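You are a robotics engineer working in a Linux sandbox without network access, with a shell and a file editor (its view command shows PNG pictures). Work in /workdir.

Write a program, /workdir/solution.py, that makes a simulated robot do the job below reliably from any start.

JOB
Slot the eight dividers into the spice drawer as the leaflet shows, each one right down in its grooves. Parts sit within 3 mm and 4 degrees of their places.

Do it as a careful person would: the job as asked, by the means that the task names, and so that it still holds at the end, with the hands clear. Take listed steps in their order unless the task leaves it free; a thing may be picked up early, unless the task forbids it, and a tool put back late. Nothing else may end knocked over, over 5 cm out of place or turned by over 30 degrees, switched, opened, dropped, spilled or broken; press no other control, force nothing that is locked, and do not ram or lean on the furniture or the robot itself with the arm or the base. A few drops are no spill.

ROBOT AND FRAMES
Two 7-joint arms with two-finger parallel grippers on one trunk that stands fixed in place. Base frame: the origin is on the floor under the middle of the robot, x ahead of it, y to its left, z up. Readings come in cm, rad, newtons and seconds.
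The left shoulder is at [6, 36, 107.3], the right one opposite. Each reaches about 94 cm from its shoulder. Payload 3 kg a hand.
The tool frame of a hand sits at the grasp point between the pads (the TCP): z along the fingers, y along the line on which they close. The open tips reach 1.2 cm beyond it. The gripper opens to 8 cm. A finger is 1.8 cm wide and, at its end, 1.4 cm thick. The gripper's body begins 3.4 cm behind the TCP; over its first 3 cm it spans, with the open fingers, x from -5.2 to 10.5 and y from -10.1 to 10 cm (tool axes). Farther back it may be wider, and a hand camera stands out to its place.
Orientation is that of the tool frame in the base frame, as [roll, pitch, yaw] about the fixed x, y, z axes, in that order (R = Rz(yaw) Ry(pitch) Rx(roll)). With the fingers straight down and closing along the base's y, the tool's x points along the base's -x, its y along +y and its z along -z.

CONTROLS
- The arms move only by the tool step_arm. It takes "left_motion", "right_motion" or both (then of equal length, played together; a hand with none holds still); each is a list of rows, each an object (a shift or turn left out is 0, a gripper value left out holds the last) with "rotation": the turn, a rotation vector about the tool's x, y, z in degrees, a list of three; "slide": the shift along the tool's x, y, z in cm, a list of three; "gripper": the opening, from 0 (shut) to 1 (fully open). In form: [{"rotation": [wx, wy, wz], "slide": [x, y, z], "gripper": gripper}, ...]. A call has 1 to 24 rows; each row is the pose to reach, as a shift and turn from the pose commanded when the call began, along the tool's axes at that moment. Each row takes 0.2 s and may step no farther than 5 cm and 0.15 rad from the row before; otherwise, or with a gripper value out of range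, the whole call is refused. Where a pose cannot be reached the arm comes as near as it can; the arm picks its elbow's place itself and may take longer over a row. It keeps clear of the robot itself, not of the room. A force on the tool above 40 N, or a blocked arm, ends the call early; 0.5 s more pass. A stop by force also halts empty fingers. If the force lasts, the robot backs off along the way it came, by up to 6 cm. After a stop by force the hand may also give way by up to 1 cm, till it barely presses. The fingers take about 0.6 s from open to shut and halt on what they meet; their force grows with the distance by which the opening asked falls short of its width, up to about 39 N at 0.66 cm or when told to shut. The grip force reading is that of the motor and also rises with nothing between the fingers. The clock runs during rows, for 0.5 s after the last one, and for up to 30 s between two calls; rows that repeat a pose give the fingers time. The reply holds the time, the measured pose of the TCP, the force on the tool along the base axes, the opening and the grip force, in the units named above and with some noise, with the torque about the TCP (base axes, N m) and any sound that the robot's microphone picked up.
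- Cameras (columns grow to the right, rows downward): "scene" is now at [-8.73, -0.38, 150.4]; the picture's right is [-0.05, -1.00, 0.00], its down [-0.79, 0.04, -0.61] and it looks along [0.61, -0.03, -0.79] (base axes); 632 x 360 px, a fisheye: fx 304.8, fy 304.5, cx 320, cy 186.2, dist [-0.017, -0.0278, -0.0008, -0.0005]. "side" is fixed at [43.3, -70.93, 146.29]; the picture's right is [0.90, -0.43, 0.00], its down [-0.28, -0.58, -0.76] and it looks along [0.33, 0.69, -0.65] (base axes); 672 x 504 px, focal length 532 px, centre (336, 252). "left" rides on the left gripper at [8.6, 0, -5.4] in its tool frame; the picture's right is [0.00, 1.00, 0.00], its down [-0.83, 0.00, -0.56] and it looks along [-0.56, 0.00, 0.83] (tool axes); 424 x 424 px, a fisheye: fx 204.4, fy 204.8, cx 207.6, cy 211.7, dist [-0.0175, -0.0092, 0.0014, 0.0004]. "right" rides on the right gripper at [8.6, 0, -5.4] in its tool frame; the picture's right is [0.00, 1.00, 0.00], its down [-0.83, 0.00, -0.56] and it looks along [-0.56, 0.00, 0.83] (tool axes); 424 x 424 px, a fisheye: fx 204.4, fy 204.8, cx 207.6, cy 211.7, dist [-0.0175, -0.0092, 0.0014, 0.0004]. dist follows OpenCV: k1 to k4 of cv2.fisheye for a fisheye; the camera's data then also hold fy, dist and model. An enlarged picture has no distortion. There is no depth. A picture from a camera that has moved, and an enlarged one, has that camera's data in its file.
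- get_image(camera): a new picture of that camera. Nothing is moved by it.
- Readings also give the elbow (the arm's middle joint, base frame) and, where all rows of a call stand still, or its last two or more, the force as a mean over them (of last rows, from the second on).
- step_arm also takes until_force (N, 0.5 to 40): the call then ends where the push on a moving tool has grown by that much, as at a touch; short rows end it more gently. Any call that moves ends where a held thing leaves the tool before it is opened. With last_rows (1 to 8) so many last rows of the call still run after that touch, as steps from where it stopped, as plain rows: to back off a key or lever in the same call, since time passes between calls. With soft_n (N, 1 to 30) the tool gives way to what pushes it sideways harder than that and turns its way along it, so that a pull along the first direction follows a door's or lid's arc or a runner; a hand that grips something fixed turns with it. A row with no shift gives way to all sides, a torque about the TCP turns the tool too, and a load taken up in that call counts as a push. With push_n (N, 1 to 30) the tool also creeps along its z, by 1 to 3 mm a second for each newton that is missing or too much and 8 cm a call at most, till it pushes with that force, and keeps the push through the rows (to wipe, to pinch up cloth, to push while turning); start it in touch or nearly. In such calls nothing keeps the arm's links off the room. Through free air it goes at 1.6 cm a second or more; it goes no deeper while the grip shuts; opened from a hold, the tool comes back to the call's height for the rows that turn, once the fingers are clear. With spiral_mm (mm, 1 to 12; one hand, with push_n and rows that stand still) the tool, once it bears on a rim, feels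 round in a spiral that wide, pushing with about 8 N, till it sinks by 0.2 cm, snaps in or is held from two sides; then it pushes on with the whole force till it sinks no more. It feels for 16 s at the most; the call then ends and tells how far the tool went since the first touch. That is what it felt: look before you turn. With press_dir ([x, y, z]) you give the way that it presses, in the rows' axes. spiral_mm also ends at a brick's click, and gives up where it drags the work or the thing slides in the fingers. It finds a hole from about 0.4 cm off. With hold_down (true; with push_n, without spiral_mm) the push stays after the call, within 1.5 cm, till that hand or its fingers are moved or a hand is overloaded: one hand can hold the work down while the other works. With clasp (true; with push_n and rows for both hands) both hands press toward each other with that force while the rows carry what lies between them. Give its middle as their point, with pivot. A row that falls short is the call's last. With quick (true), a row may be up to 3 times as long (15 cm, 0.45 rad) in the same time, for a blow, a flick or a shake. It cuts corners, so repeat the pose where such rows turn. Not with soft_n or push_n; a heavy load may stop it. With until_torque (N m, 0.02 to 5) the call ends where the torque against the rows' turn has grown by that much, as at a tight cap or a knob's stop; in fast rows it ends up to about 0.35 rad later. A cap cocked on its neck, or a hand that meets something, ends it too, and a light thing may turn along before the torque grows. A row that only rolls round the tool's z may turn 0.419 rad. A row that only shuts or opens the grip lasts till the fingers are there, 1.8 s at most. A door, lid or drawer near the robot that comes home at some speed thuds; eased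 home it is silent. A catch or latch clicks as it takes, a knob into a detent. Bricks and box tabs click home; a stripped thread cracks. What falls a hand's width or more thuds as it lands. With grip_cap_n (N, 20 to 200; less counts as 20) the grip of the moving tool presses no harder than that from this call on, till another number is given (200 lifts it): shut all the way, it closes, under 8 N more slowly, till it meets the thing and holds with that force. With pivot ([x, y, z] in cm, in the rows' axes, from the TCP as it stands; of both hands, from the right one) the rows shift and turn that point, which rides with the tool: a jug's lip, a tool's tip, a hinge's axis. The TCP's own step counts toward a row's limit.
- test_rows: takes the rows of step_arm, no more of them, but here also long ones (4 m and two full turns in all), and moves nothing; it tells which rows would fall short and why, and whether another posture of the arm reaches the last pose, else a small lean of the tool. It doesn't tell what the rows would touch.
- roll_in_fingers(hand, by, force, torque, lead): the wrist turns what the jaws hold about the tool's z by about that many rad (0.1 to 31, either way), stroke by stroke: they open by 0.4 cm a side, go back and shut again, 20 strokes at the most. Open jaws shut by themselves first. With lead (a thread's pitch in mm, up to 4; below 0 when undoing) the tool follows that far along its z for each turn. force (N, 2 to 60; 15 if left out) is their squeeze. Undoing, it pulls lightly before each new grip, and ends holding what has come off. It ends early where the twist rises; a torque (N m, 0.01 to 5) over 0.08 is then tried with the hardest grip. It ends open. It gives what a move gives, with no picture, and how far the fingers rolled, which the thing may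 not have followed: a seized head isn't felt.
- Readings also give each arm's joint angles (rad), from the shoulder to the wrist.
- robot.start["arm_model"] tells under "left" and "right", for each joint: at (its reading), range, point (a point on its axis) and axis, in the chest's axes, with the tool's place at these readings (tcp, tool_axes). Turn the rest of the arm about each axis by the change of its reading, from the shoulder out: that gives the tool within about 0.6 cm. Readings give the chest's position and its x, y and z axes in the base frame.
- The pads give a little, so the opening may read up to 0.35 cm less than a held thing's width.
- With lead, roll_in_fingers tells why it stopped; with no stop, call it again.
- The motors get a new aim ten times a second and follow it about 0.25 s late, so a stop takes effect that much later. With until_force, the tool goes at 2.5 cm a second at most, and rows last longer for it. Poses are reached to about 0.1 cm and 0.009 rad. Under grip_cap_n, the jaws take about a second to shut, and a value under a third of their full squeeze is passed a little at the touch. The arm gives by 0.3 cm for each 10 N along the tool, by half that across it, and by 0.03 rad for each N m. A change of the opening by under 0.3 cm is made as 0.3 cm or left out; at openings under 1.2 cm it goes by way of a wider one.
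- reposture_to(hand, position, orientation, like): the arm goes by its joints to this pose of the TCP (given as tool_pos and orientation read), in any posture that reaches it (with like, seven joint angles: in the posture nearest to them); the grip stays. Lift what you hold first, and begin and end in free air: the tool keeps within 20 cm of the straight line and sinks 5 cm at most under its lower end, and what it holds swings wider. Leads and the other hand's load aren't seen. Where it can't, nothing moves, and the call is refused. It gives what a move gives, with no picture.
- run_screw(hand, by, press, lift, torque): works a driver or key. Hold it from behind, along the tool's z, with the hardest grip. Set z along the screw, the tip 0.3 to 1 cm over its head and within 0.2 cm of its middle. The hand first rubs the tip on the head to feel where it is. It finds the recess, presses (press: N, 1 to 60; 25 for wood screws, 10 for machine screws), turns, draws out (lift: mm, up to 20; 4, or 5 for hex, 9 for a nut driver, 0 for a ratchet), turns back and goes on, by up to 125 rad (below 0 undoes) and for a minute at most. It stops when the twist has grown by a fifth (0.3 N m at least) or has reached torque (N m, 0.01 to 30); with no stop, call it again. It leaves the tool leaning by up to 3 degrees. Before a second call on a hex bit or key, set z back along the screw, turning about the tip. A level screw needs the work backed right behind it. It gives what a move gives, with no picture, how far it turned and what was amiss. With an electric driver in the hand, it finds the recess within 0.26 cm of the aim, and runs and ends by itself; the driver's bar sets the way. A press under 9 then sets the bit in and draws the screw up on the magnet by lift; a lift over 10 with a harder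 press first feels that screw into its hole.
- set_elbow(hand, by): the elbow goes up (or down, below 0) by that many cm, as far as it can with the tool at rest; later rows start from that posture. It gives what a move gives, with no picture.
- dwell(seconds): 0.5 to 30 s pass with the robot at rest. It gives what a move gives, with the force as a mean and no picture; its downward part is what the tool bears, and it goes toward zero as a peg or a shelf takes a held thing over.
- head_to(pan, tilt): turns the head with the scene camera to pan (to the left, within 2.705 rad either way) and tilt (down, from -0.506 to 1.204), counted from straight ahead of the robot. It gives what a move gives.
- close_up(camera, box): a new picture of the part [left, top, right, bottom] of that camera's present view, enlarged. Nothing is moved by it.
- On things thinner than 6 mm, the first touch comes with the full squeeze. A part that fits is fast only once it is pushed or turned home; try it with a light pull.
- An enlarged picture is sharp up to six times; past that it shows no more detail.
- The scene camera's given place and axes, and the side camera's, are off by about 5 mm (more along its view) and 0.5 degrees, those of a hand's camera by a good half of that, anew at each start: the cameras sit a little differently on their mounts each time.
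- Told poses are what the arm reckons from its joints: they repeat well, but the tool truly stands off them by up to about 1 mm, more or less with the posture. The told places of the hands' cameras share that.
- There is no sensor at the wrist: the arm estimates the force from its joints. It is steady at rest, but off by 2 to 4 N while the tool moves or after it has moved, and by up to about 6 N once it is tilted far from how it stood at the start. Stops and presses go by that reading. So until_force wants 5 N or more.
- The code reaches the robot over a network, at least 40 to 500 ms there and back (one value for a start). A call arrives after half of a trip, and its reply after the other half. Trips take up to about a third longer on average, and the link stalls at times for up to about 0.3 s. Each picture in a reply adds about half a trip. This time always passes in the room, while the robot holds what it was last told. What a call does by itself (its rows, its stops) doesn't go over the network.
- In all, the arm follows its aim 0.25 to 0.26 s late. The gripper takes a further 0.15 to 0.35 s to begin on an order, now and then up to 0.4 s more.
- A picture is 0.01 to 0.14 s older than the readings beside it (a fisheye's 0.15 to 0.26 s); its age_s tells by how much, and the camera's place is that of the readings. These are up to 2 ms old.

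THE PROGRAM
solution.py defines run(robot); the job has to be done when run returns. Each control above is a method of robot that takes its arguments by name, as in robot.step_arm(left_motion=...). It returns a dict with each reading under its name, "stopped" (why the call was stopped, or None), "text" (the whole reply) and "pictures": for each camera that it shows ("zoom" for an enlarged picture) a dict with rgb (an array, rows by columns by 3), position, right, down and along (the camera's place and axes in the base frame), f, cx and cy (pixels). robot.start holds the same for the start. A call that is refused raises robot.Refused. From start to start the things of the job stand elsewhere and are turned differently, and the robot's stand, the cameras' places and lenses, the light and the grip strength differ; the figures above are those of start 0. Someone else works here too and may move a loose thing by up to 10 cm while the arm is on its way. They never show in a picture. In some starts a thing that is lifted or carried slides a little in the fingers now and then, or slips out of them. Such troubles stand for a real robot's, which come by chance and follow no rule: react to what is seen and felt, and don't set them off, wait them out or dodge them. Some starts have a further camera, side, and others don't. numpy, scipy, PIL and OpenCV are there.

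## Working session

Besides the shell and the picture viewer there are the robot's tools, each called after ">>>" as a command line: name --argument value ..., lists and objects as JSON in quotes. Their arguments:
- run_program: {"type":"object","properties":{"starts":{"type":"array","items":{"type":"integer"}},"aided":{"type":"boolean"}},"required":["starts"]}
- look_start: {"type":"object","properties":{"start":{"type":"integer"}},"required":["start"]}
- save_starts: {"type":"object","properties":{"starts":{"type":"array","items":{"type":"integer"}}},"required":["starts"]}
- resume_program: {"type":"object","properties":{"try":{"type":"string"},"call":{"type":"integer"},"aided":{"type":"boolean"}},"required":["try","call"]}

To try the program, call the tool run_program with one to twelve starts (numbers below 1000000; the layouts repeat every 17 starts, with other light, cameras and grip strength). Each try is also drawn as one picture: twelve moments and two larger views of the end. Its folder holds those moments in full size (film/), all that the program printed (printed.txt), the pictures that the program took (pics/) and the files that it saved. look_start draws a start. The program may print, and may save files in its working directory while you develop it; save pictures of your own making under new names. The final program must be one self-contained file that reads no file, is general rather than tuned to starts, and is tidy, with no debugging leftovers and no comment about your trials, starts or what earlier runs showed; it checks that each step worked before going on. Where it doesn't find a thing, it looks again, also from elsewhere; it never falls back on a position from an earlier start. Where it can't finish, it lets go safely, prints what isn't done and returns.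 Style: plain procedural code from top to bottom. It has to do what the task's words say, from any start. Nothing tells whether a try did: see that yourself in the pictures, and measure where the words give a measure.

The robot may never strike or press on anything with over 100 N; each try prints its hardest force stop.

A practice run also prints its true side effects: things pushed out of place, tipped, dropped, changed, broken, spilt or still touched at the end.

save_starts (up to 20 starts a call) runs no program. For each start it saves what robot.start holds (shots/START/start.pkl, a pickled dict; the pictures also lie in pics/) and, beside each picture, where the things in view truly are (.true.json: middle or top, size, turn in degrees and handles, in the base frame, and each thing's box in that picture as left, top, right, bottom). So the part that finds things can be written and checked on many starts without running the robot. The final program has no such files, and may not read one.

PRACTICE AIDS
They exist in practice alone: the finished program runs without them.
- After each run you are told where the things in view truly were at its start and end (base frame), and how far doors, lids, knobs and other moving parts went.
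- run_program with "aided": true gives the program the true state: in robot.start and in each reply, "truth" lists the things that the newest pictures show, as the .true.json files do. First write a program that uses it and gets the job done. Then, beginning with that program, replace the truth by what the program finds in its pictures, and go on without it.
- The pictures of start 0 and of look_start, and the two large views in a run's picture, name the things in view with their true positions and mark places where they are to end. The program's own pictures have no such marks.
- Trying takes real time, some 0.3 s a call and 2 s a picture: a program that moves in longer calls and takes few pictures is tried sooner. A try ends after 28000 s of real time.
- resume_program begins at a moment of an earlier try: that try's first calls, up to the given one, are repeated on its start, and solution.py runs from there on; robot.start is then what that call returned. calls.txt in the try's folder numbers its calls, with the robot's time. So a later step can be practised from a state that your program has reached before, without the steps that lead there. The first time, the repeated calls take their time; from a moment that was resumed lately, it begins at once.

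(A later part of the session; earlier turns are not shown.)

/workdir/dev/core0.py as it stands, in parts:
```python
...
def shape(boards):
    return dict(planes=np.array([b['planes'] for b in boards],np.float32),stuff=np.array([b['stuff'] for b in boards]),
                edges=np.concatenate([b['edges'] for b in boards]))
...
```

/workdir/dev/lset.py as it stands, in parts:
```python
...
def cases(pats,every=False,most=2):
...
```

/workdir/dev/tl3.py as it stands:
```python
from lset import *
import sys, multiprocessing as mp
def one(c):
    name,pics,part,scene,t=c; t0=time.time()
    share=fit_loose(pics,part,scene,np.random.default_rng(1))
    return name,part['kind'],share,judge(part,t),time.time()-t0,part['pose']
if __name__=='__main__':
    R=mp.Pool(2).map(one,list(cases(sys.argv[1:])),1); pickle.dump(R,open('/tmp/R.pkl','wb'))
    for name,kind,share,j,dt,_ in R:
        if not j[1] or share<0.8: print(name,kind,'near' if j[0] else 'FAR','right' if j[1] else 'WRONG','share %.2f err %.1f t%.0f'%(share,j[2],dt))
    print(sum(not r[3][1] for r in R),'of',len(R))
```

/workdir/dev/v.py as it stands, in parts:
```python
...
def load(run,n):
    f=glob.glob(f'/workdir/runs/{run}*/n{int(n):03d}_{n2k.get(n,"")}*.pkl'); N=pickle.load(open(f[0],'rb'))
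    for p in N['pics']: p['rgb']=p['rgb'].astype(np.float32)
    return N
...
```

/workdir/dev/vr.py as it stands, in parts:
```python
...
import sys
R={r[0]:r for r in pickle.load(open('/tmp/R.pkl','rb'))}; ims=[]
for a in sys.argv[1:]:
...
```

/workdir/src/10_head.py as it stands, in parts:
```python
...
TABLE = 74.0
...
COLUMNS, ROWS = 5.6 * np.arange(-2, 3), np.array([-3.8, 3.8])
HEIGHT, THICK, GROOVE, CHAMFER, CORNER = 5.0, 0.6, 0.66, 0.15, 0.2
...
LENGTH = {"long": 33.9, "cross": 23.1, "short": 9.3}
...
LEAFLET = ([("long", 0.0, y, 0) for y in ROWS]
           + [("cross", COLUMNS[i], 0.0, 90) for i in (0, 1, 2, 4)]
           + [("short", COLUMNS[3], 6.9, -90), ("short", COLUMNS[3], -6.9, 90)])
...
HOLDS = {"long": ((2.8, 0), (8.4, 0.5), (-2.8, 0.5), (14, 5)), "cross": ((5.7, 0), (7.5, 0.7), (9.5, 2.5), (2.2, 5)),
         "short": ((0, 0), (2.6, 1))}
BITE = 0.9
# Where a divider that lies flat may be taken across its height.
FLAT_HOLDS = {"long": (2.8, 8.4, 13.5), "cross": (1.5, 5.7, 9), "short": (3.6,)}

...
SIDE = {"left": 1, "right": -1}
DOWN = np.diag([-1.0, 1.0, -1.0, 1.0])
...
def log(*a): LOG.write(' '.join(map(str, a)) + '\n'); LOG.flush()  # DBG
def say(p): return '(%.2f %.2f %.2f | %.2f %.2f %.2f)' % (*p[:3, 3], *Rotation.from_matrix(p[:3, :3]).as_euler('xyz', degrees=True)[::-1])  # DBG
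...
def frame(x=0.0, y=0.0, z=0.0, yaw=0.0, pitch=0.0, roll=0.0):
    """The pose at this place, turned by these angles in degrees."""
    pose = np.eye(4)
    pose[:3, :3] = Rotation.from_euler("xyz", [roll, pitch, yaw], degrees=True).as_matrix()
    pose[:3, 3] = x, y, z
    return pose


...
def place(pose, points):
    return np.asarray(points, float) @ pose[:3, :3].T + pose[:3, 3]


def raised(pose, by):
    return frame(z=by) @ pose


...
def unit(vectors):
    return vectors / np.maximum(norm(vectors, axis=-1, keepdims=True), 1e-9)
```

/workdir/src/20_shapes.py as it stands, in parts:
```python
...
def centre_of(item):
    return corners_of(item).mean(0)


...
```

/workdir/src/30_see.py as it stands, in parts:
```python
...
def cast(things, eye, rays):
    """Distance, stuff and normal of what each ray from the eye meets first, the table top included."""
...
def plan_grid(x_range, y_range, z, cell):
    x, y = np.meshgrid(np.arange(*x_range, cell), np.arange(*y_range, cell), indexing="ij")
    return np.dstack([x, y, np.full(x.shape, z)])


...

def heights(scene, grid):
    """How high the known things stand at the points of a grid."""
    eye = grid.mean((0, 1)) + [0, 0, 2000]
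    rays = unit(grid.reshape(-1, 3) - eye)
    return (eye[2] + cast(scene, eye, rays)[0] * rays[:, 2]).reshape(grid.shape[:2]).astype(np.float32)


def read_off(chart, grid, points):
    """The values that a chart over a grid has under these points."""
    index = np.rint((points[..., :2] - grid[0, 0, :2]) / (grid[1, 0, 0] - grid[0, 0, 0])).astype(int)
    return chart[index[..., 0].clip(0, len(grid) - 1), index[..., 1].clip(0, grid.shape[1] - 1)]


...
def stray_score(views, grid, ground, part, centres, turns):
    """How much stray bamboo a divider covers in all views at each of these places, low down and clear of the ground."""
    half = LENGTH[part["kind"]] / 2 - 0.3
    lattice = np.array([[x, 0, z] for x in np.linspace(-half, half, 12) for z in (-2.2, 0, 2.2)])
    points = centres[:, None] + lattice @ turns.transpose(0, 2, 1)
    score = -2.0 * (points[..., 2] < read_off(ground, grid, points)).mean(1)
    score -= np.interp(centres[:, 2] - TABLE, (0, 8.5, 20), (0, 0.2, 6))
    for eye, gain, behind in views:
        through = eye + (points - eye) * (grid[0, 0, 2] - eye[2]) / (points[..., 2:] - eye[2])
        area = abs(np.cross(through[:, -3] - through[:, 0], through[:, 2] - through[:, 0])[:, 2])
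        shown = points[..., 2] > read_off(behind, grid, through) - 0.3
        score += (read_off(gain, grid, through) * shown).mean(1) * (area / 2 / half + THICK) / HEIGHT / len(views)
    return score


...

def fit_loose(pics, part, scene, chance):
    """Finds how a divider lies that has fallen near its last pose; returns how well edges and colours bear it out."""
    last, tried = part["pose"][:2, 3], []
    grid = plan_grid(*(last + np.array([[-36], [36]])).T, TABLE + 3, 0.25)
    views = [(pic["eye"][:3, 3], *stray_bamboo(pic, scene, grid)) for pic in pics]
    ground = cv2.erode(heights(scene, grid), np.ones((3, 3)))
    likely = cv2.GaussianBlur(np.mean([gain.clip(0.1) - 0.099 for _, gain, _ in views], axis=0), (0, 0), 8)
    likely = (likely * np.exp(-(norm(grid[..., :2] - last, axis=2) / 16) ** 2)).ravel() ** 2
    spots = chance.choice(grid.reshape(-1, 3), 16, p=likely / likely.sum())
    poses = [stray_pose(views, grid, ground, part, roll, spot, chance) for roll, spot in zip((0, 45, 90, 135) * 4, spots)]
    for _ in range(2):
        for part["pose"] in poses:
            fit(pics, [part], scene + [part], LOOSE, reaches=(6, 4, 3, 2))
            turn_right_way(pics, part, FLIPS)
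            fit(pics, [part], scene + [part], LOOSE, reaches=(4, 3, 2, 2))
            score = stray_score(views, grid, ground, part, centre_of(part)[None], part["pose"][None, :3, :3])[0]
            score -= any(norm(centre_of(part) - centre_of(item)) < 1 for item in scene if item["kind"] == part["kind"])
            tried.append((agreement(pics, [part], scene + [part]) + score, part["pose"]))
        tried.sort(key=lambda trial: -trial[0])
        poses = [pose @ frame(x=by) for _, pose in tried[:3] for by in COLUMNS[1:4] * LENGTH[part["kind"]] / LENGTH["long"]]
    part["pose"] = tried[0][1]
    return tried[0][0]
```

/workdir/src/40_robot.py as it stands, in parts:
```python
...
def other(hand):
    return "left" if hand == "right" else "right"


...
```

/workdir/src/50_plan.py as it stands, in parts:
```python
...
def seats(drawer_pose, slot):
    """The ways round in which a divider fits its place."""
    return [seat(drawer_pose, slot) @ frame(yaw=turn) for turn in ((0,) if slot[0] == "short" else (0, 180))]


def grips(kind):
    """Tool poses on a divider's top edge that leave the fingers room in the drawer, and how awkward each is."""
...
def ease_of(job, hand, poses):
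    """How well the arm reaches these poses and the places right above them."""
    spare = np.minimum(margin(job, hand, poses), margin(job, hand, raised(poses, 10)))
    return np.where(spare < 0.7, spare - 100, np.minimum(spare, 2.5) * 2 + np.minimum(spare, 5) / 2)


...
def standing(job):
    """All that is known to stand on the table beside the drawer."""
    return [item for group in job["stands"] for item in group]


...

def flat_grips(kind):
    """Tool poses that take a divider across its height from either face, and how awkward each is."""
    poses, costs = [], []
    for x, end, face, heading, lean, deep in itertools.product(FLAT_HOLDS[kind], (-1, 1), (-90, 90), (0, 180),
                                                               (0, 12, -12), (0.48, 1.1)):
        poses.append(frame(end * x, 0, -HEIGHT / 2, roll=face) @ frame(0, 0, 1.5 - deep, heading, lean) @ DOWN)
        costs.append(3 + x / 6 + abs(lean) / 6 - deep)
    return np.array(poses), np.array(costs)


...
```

View /workdir/view/a.png

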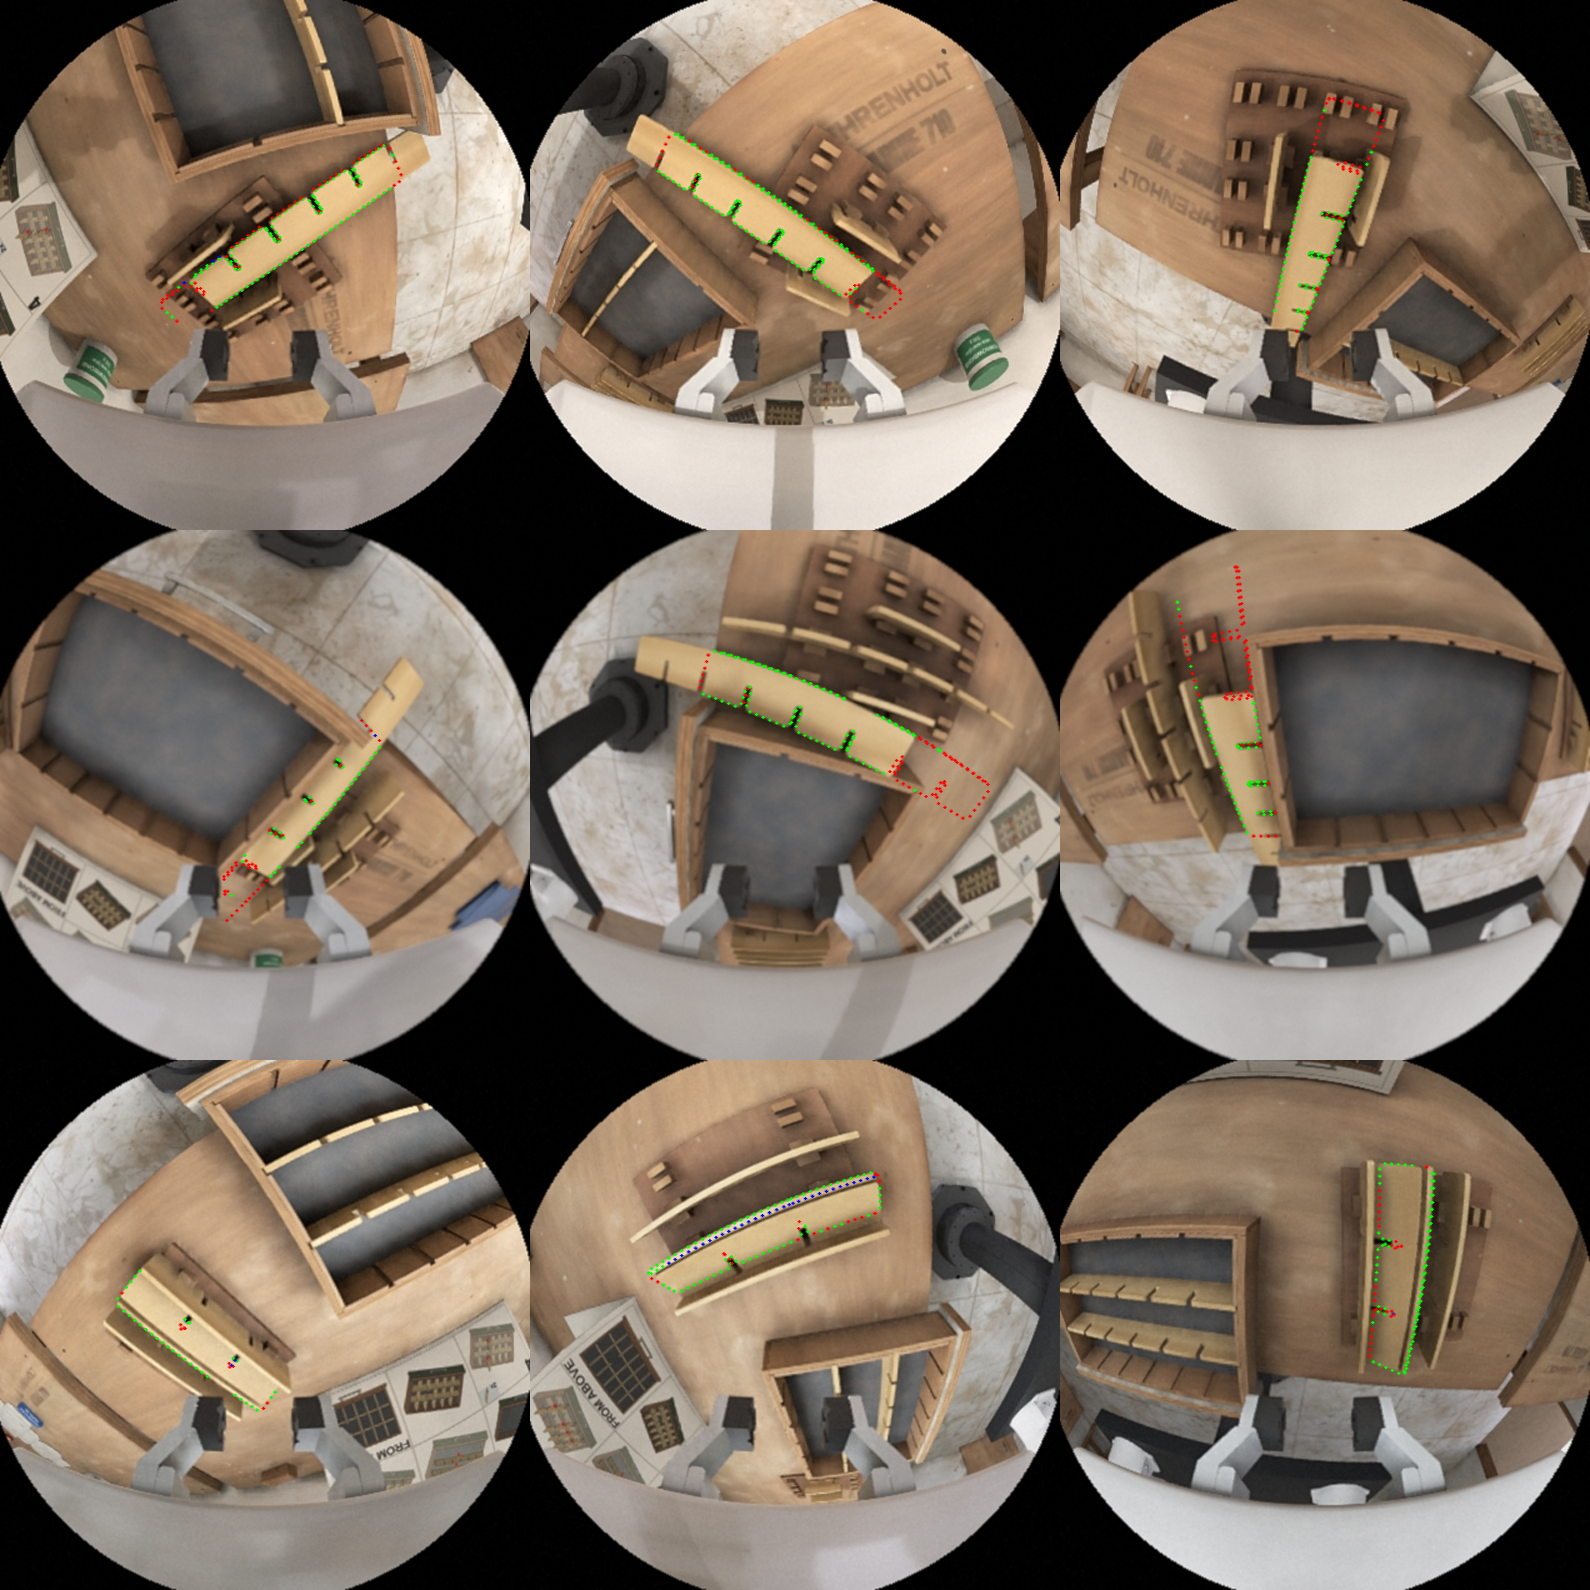

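```bash
cd /workdir; cp -r src dev/src_v2; python3 - <<'EOF'
p='src/30_see.py'; s=open(p).read()
s=s.replace('''def heights(scene, grid):
    """How high the known things stand at the points of a grid."""
    eye = grid.mean((0, 1)) + [0, 0, 2000]
    rays = unit(grid.reshape(-1, 3) - eye)
    return (eye[2] + cast(scene, eye, rays)[0] * rays[:, 2]).reshape(grid.shape[:2]).astype(np.float32)
''','''def heights(scene, edge, grid):
    """How high the known things, on a table with this front edge, stand at the points of a grid."""
    eye = grid.mean((0, 1)) + [0, 0, 2000]
    rays = unit(grid.reshape(-1, 3) - eye)
    chart = (eye[2] + cast(scene, eye, rays)[0] * rays[:, 2]).reshape(grid.shape[:2]).astype(np.float32)
    chart[(grid[..., 0] < edge - 1.5) & (chart < TABLE + 0.1)] = 0
    return chart
''')
s=s.replace("def fit_loose(pics, part, scene, chance):","def fit_loose(pics, part, scene, edge, chance):")
s=s.replace("ground = cv2.erode(heights(scene, grid), np.ones((3, 3)))","ground = cv2.erode(heights(scene, edge, grid), np.ones((3, 3)))")
s=s.replace('''        poses = [pose @ frame(x=by) for _, pose in tried[:3] for by in COLUMNS[1:4] * LENGTH[part["kind"]] / LENGTH["long"]]
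''','''        poses = [pose @ frame(x=by * LENGTH[part["kind"]] / 6) for _, pose in tried[:3] for by in (-1, 0, 1)]
''')
s=s.replace("    score -= np.interp(centres[:, 2] - TABLE, (0, 8.5, 20), (0, 0.2, 6))","    score -= np.interp(centres[:, 2] - TABLE, (-5, 0, 8.5, 20), (2, 0, 0.2, 6))")
open(p,'w').write(s)

p='src/50_plan.py'; s=open(p).read()
s=s[:s.index("def flat_grips(kind):")]
s+='''def hand_blocks(width):
    """The low and high corners of fingertip, finger, palm and camera, on one side of a hand that is this far open."""
    return np.array([[(-0.9, width / 2 - 0.7, -1), (0.9, width / 2 + 1.4, 1.2)],
                     [(-1.2, width / 2, -3.3), (1.2, width / 2 + 2.6, -1)],
                     [(-2.6, 0, -12), (2.6, 10.1, -3.2)], [(-6.5, 0, -12), (10.5, 2, -4.4)]])


def lattice(blocks, pitch):
    """Points all through these blocks and through their mirror images across y."""
    ticks = [[np.linspace(a, b, 1 + int(np.ceil((b - a) / pitch))) for a, b in zip(*block)] for block in blocks]
    points = np.array([point for axes in ticks for point in itertools.product(*axes)])
    return np.vstack([points, points * [1, -1, 1]])


def clearance(blocks, poses, points):
    """How far each block of a hand, at each of these poses, is from each point."""
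    local = (points - poses[:, None, :3, 3]) @ poses[:, :3, :3]
    local[..., 1] = abs(local[..., 1])
    return np.array([norm(local - local.clip(low, high), axis=2) for low, high in blocks])


def flat_grips(kind):
    """Tool poses that take a divider across its height, and how awkward each is."""
    leans = (0, 12, -12, 24, -24, 36, -36, 50, -50, 66, -66, 82, -82)
    options = list(itertools.product(FLAT_HOLDS[kind], (-1, 1), (-90, 90), (0, 180), leans, (1.2, 1.02, 0.4, -0.2)))
    poses = np.array([frame(end * x, 0, -HEIGHT / 2, roll=face) @ frame(0, 0, 0, heading, lean) @ frame(z=back) @ DOWN
                      for x, end, face, heading, lean, back in options])
    edge = lattice([[(-LENGTH[kind] / 2, 0.075, 0), (LENGTH[kind] / 2, 0.225, 0)]], 0.16)
    distances = clearance(hand_blocks(HEIGHT), poses, edge)
    touch = (distances[0] == 0).sum(1) * 0.15 * 0.16
    costs = np.array([4 + x / 6 + abs(lean) / 12 for x, _, _, _, lean, _ in options]) - 2 * np.minimum(touch, 1.1)
    fine = (touch > 0.55) & (distances[2:].min((0, 2)) > 0.6)
    return poses[fine], costs[fine]


def width_of(grip):
    return HEIGHT if abs(grip[2, 1]) > 0.7 else THICK


def ground_round(job, point, scene):
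    """A grid round a point, and how high the things of the scene stand on it or right beside."""
    grid = plan_grid(*(point[:2] + np.array([[-36], [36]])).T, TABLE, 0.2)
    return grid, cv2.dilate(heights(scene, job["edge"], grid), np.ones((3, 3)))


def has_room(grid, ground, poses, width):
    """Whether the hand, this far open, comes down to each of these poses clear of the ground's heights."""
    soles, fine = hand_blocks(width), poses[:, 2, 2] < -0.64
    soles[:, 0, 2] = soles[:, 1, 2]
    for back in (0, 2, 4.5, 7):
        points = (lattice(soles, 0.6) - [0, 0, back]) @ poses[fine, :3, :3].transpose(0, 2, 1) + poses[fine, None, :3, 3]
        fine[fine] = (points[..., 2] - read_off(ground, grid, points) > -0.12).all(1)
    return fine


def placing(job, hand, poses, slot):
    """How easily this hand gets a divider that it holds at each of these poses into its place."""
    return ease_of(job, hand, np.array(seats(job["drawer"][0]["pose"], slot))[:, None] @ poses).max(0).clip(-10)


def meeting(job, giver, grip, slot):
    """How a divider that is held across its height is best passed on over the drawer, both hands leaning toward each
    other: the ease of it, the other hand's grip and the divider's pose."""
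    taker, (poses, costs), options = other(giver), grips(slot[0]), []
    room = clearance(hand_blocks(3), poses, place(grip, lattice(hand_blocks(HEIGHT), 2))).min((0, 2))
    merits = placing(job, taker, poses, slot) - costs + np.minimum(room, 4) - 9
    spots = np.array(list(itertools.product((12, 9, 6), (0, 15, -15, 30, -30))))
    places = np.array([frame(job["edge"] + x, 0, TABLE + 22, yaw) for x, yaw in spots])
    for then, merit in zip(poses[room > 0.8], merits[room > 0.8]):
        up, left, turn = -unit(then[:3, 2] + grip[:3, 2]), SIDE[giver] * unit(then[:3, 2] - grip[:3, 2]), np.eye(4)
        turn[:3, :3] = np.cross(left, up), left, up
        meetings = raised(places @ turn, LENGTH[slot[0]] / 2 * abs(up[0]))
        ease = np.minimum(ease_of(job, giver, meetings @ grip), ease_of(job, taker, meetings @ then)).clip(None, 5)
        ease += abs(spots - spots[0]) @ [-0.3, -0.1]
        options.append((merit + ease.max(), then, meetings[ease.argmax()]))
    return max(options, key=lambda option: option[0], default=(-100, None, None))


def pick_up_ways(job, part, slot, scene):
    """The ways to take a loose divider, best first: the hand, its grip and how far it stands askew to that grip."""
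    (grid, ground), options = ground_round(job, centre_of(part), scene), []
    for (poses, costs), sink, tilt in ((grips(part["kind"]), 0, 14), (flat_grips(part["kind"]), 0.3, 8)):
        for roll in (0, -1, 1, -2, 2):
            askew = frame(z=sink * abs(roll), roll=tilt * roll)
            room = has_room(grid, ground, part["pose"] @ poses @ askew, width_of(poses[0]) + 1.6)
            for hand in SIDE:
                ease = ease_of(job, hand, part["pose"] @ poses @ askew) - costs - 2 * abs(roll)
                options += [(ease[i], hand, poses[i], askew) for i in np.flatnonzero(room & (ease > -50))]
    ways = []
    for ease, hand, grip, askew in sorted(options, key=lambda option: -option[0])[:300]:
        upright = width_of(grip) == THICK
        ease += placing(job, hand, grip[None], slot)[0] if upright else meeting(job, hand, grip, slot)[0]
        ways += [(ease, hand, grip, askew)] * int(ease > -50)
    ways.sort(key=lambda way: -way[0])
    log('pick_up_way', len(options), len(ways), [(round(o[0], 1), o[1], say(o[2]), say(o[3])) for o in ways[:1]])  # DBG
    return [way[1:] for way in ways]


'''
open(p,'w').write(s)
p='src/10_head.py'; s=open(p).read()
s=s.replace('''"short": ((0, 0), (2.6, 1))}''','''"short": ((0, 0), (1.4, 1.5), (2.6, 1))}''')
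s=s.replace('''FLAT_HOLDS = {"long": (2.8, 8.4, 13.5), "cross": (1.5, 5.7, 9), "short": (3.6,)}''','''FLAT_HOLDS = {"long": (2.8, 8.4, 13, 15.8), "cross": (1.5, 5.7, 8, 10.4), "short": (2.2, 3.7)}''')
open(p,'w').write(s)
EOF
cd dev; python3 - <<'EOF'
s=open('lset.py').read()
s+='''def edge_of(name):
    return [float(l.split()[1]) for l in open('/workdir/runs/'+name.split('/')[0]+'/log.txt') if l.startswith('edge')][-1]
'''
open('lset.py','w').write(s)
s=open('tl3.py').read().replace("scene,np.random","scene,edge_of(name),np.random"); open('tl3.py','w').write(s)
EOF
cat t6.py | head -30; export OMP_NUM_THREADS=1; time python3 tl3.py 016 017 018
```

```text
from h import *
import h
for s in range(17):
    G=groups()
    for g,T in zip(G,true_poses(s)): move_together(g,T)
    job={'drawer':G[0],'stands':G[1:],'held':None,'loose':None,'home':G[0][0]['pose'],'edge':EDGE[s],'shoulder':{'left':np.array([6,36,107.3]),'right':np.array([6,-36,107.3])}}
    t=time.time(); P=drawer_spot(job,LEAFLET)[0]; D=G[0][0]['pose']
    hand,grip,w=wall_grip(job,P)
    line=f"{s:2d} {time.time()-t:.1f}s d=({P[0,3]-D[0,3]:.0f},{P[1,3]-D[1,3]:.0f},{wrapped(yaw_of(P)-yaw_of(D)):.0f}) {hand[0]}({grip[0,3]:.0f},{grip[1,3]:.0f})"
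    for slot in LEAFLET:
        parts=[i for i in standing(job) if i['kind']==slot[0]]
        r=[best_ways(job,p,slot,P[None]) for p in parts]
        k=int(np.argmax([x[0][0] for x in r])); e=r[k][0][0]; hand,grip,goal=r[k][1][0]
        line+=f" | {e:.0f} {hand[0]} {abs(grip[0,3]):.1f} {np.degrees(np.arcsin(grip[2,0])):.0f} m{margin(job,hand,P@goal@grip):.0f} w{min(x[0][0] for x in r):.0f}"
    move_together(G[0],P); B=min(slides(job)[0], key=lambda pose: apart(dict(G[0][0], pose=pose), job["home"]))
    try: wall_grip(job,B); ok='ok'
    except Trouble: ok='NO'
    print(line[:40],'back %.1f'%apart(dict(G[0][0], pose=B), job["home"]),ok,line[40:],flush=True)
017_start10/n059 cross near right share 0.72 err 0.1 t8
017_start4/n095 short near WRONG share 0.59 err 0.1 t8
017_start4/n098 short near right share 0.66 err 0.1 t8
017_start9/n095 short near right share 0.79 err 0.2 t7
018_start0/n099 short near right share 0.60 err 0.2 t8
018_start0/n102 short near right share 0.65 err 0.2 t8
018_start11/n105 short near right share 0.76 err 0.1 t8
018_start11/n108 short near right share 0.74 err 0.1 t7
018_start6/n106 short near right share 0.77 err 0.1 t7
018_start8/n071 cross FAR WRONG share 0.86 err 1.1 t8
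018_start9/n107 short near right share 0.77 err 0.1 t8
018_start9/n110 short near right share 0.77 err 0.1 t7
2 of 86
real	6m14.331s
user	12m7.014s
sys	0m8.142s
```

```bash
cd /workdir/dev; cat > tw.py <<'EOF'
from lset import *
import sys, multiprocessing as mp
R={r[0]:r for r in pickle.load(open('/tmp/R.pkl','rb'))}
def mkjob(name,scene):
    k=[i for i,t in enumerate(scene) if t['kind']=='stand']
    return {'drawer':scene[:k[0]],'stands':[scene[k[0]:k[1]],scene[k[1]:]],'held':None,'loose':None,'home':scene[0]['pose'],'edge':edge_of(name),'shoulder':{'left':np.array([6,36,107.3]),'right':np.array([6,-36,107.3])}}
def one(c):
    name,pics,part,scene,t=c; part['pose']=R[name][5]; job=mkjob(name,scene); slot=LEAFLET[len(job['drawer'])-1]; t0=time.time()
    w=pick_up_ways(job,part,slot,scene); dt=time.time()-t0
    s='%s %s %s t%d n=%d %.0fs'%(name,part['kind'],t['centre'],t['tilt'],len(w),dt)
    if w:
        h,g,a=w[0]; s+=' %s x%.1f w%.0f lean %.0f roll %.0f tool %.0f'%(h,g[0,3],width_of(g),np.degrees(np.arcsin(g[0,2])),np.degrees(np.arcsin(a[2,1])),np.degrees(np.arccos(-(part['pose']@g@a)[2,2])))
        if width_of(g)>1: m=meeting(job,h,g,slot); s+=' then x%.1f e%.1f'%(m[1][0,3],m[0])
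    else:
        st=standing(job); less=[i for i in st if i['kind']!=part['kind']]
        s+=' | no drawer %d, no spares %d, neither %d'%tuple(len(pick_up_ways(job,part,slot,x)) for x in (st,job['drawer']+less,less))
    return s
if __name__=='__main__':
    for s in mp.Pool(2).imap(one,list(cases(sys.argv[1:],most=1))): print(s,flush=True)
EOF
export OMP_NUM_THREADS=1; time python3 tw.py 016 017 018
```

```text
016_start0/n022 long [69.8, 31.9, 76.5] t0 n=48 1s left x-8.4 w1 lean 0 roll 0 tool 0
016_start0/n038 long [70.2, 29.3, 74.8] t103 n=26 1s left x-16.4 w5 lean 36 roll 0 tool 38 then x8.4 e7.0
016_start1/n095 short [70.9, 34.7, 76.3] t90 n=85 1s left x-3.8 w5 lean 12 roll 0 tool 13 then x1.4 e2.1
016_start1/n115 short [69.9, 18.5, 80.2] t91 n=49 1s left x3.7 w5 lean 0 roll 0 tool 2 then x-2.6 e3.4
016_start3/n046 cross [68.9, -5.8, 80.2] t90 n=300 3s right x8.0 w5 lean 0 roll 0 tool 1 then x-5.7 e7.5
016_start3/n070 cross [73.8, -29.0, 77.4] t0 n=124 0s right x-5.7 w1 lean 0 roll 0 tool 0
016_start3/n074 cross [72.8, -29.0, 78.5] t9 n=120 0s right x-5.7 w1 lean 0 roll 0 tool 9
016_start3/n078 cross [66.2, -14.3, 75.3] t117 n=0 0s | no drawer 0, no spares 0, neither 0
016_start4/n072 cross [70.3, -19.8, 74.3] t90 n=0 0s | no drawer 64, no spares 0, neither 64
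017_start0/n022 long [66.0, 20.7, 79.7] t101 n=300 4s left x-8.4 w5 lean 0 roll 0 tool 17 then x8.4 e7.0
017_start0/n043 long [73.0, 29.1, 74.8] t103 n=0 1s | no drawer 28, no spares 0, neither 28
017_start10/n022 long [64.6, 10.0, 80.3] t10 n=190 1s left x-2.8 w1 lean 0 roll 0 tool 10
017_start10/n038 long [67.2, 32.1, 76.2] t91 n=32 1s left x-2.8 w5 lean 0 roll 0 tool 9 then x8.4 e6.1
017_start10/n059 cross [71.1, -34.4, 77.2] t4 n=100 0s right x5.7 w1 lean 0 roll 0 tool 7
017_start10/n075 cross [69.9, -16.1, 74.3] t90 n=0 1s | no drawer 54, no spares 0, neither 54
017_start10/n098 cross [77.4, -6.6, 80.4] t90 n=300 3s right x-8.0 w5 lean 0 roll 0 tool 4 then x5.7 e7.5
017_start2/n070 cross [65.3, 2.1, 80.6] t90 n=300 3s left x-8.0 w5 lean 0 roll 0 tool 3 then x5.7 e7.5
017_start2/n088 cross [63.2, 15.4, 81.6] t18 n=233 1s left x-5.7 w1 lean 0 roll 0 tool 18
017_start2/n105 short [59.8, 37.0, 74.8] t95 n=0 0s | no drawer 17, no spares 0, neither 17
017_start3/n046 cross [68.6, 6.7, 81.4] t18 n=285 1s left x-5.7 w1 lean 0 roll 0 tool 18
017_start3/n062 cross [68.6, 1.7, 80.2] t90 n=300 3s left x8.0 w5 lean 0 roll 0 tool 2 then x-5.7 e7.5
017_start3/n080 cross [68.3, 4.4, 82.5] t0 n=300 1s left x-5.7 w1 lean 0 roll 0 tool 0
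017_start3/n084 cross [67.4, 4.5, 82.4] t1 n=300 0s left x-5.7 w1 lean 0 roll 0 tool 1
017_start3/n100 cross [70.1, -8.0, 80.2] t92 n=300 3s left x8.0 w5 lean 0 roll 0 tool 2 then x-5.7 e7.5
017_start4/n095 short [73.6, 17.5, 79.3] t90 n=300 2s left x-4.3 w5 lean 36 roll 0 tool 33 then x0.0 e3.7
017_start5/n070 cross [68.5, 6.7, 77.3] t0 n=96 0s left x-5.7 w1 lean 0 roll 0 tool 1
017_start5/n075 cross [72.6, -4.0, 80.2] t90 n=300 3s left x5.7 w5 lean 0 roll 0 tool 1 then x-7.5 e6.8
017_start6/n024 long [66.4, 26.2, 75.6] t93 n=300 4s left x13.0 w5 lean 0 roll 0 tool 15 then x-2.8 e7.5
017_start7/n022 long [63.7, 10.9, 78.1] t92 n=300 3s left x-2.8 w5 lean 0 roll 0 tool 10 then x8.4 e5.6
017_start7/n043 long [70.6, 17.8, 80.3] t90 n=300 4s left x-2.8 w5 lean 0 roll 0 tool 0 then x8.4 e4.5
017_start7/n067 cross [70.8, -28.6, 78.3] t9 n=137 0s right x7.5 w1 lean 0 roll 0 tool 9
017_start7/n083 cross [67.5, 15.1, 80.3] t90 n=300 3s left x-8.0 w5 lean 0 roll 0 tool 1 then x5.7 e7.5
017_start9/n095 short [73.0, 38.8, 77.0] t37 n=22 0s left x0.0 w1 lean 0 roll -14 tool 22
018_start0/n046 cross [74.6, -36.3, 77.4] t0 n=66 0s right x7.5 w1 lean 0 roll 0 tool 0
018_start0/n099 short [74.9, 7.6, 78.4] t90 n=59 1s left x-4.1 w5 lean 24 roll 0 tool 24 then x0.0 e3.3
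018_start11/n070 cross [63.7, -3.1, 80.2] t90 n=300 3s left x8.0 w5 lean 0 roll 0 tool 1 then x-5.7 e7.5
018_start11/n088 cross [65.2, -17.7, 76.5] t9 n=8 0s right x-7.5 w1 lean 0 roll -28 tool 20
018_start11/n105 short [69.8, 4.2, 78.5] t93 n=71 1s left x-3.9 w5 lean 24 roll 0 tool 23 then x1.4 e2.9
018_start12/n046 cross [71.7, -1.9, 80.2] t90 n=300 3s right x8.0 w5 lean 0 roll 0 tool 1 then x-5.7 e7.5
018_start12/n064 cross [75.1, -8.4, 75.9] t43 n=0 0s | no drawer 91, no spares 0, neither 91
018_start2/n022 long [66.9, 21.4, 80.6] t89 n=300 4s left x13.0 w5 lean 0 roll 0 tool 3 then x-2.8 e7.5
018_start2/n040 long [57.5, 11.4, 77.9] t91 n=89 2s right x2.8 w5 lean 0 roll 0 tool 10 then x-8.4 e5.6
018_start2/n058 cross [84.7, -29.1, 76.8] t90 n=0 0s | no drawer 0, no spares 300, neither 300
018_start3/n022 long [72.3, 29.8, 74.3] t90 n=0 1s | no drawer 0, no spares 4, neither 32
018_start5/n095 short [76.9, 34.7, 77.2] t75 n=38 1s left x4.3 w5 lean -36 roll 0 tool 38 then x0.0 e-0.2
018_start6/n103 short [81.2, 6.7, 78.7] t100 n=19 1s left x4.3 w5 lean -36 roll 16 tool 11 then x0.0 e-13.1
018_start7/n058 cross [78.3, -17.0, 74.3] t90 n=0 0s | no drawer 14, no spares 0, neither 20
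018_start8/n022 long [65.2, 17.7, 79.0] t96 n=300 4s left x8.4 w5 lean 0 roll 0 tool 13 then x-8.4 e7.0
018_start8/n031 long [65.4, 17.9, 79.0] t97 n=300 4s left x8.4 w5 lean 0 roll 0 tool 14 then x-8.4 e7.0
018_start8/n055 long [71.5, 9.8, 80.1] t10 n=200 1s left x-2.8 w1 lean 0 roll 0 tool 10
018_start8/n071 cross [76.2, -25.2, 78.0] t59 n=0 0s | no drawer 0, no spares 300, neither 300
018_start9/n022 long [80.0, 50.8, 77.4] t0 n=79 1s left x2.8 w1 lean 0 roll 0 tool 0
018_start9/n086 cross [78.2, -24.1, 77.4] t0 n=131 0s right x-5.7 w1 lean 0 roll 0 tool 0
018_start9/n090 cross [74.9, -23.7, 77.4] t0 n=146 0s right x-5.7 w1 lean 0 roll 0 tool 0
018_start9/n107 short [75.2, 7.7, 78.6] t81 n=93 1s left x4.3 w5 lean -36 roll 0 tool 13 then x0.0 e3.1
018_start9/n139 short [76.2, 30.6, 76.5] t0 n=59 0s left x0.0 w1 lean 0 roll 0 tool 1
real	0m56.488s
user	1m42.262s
sys	0m4.517s
```

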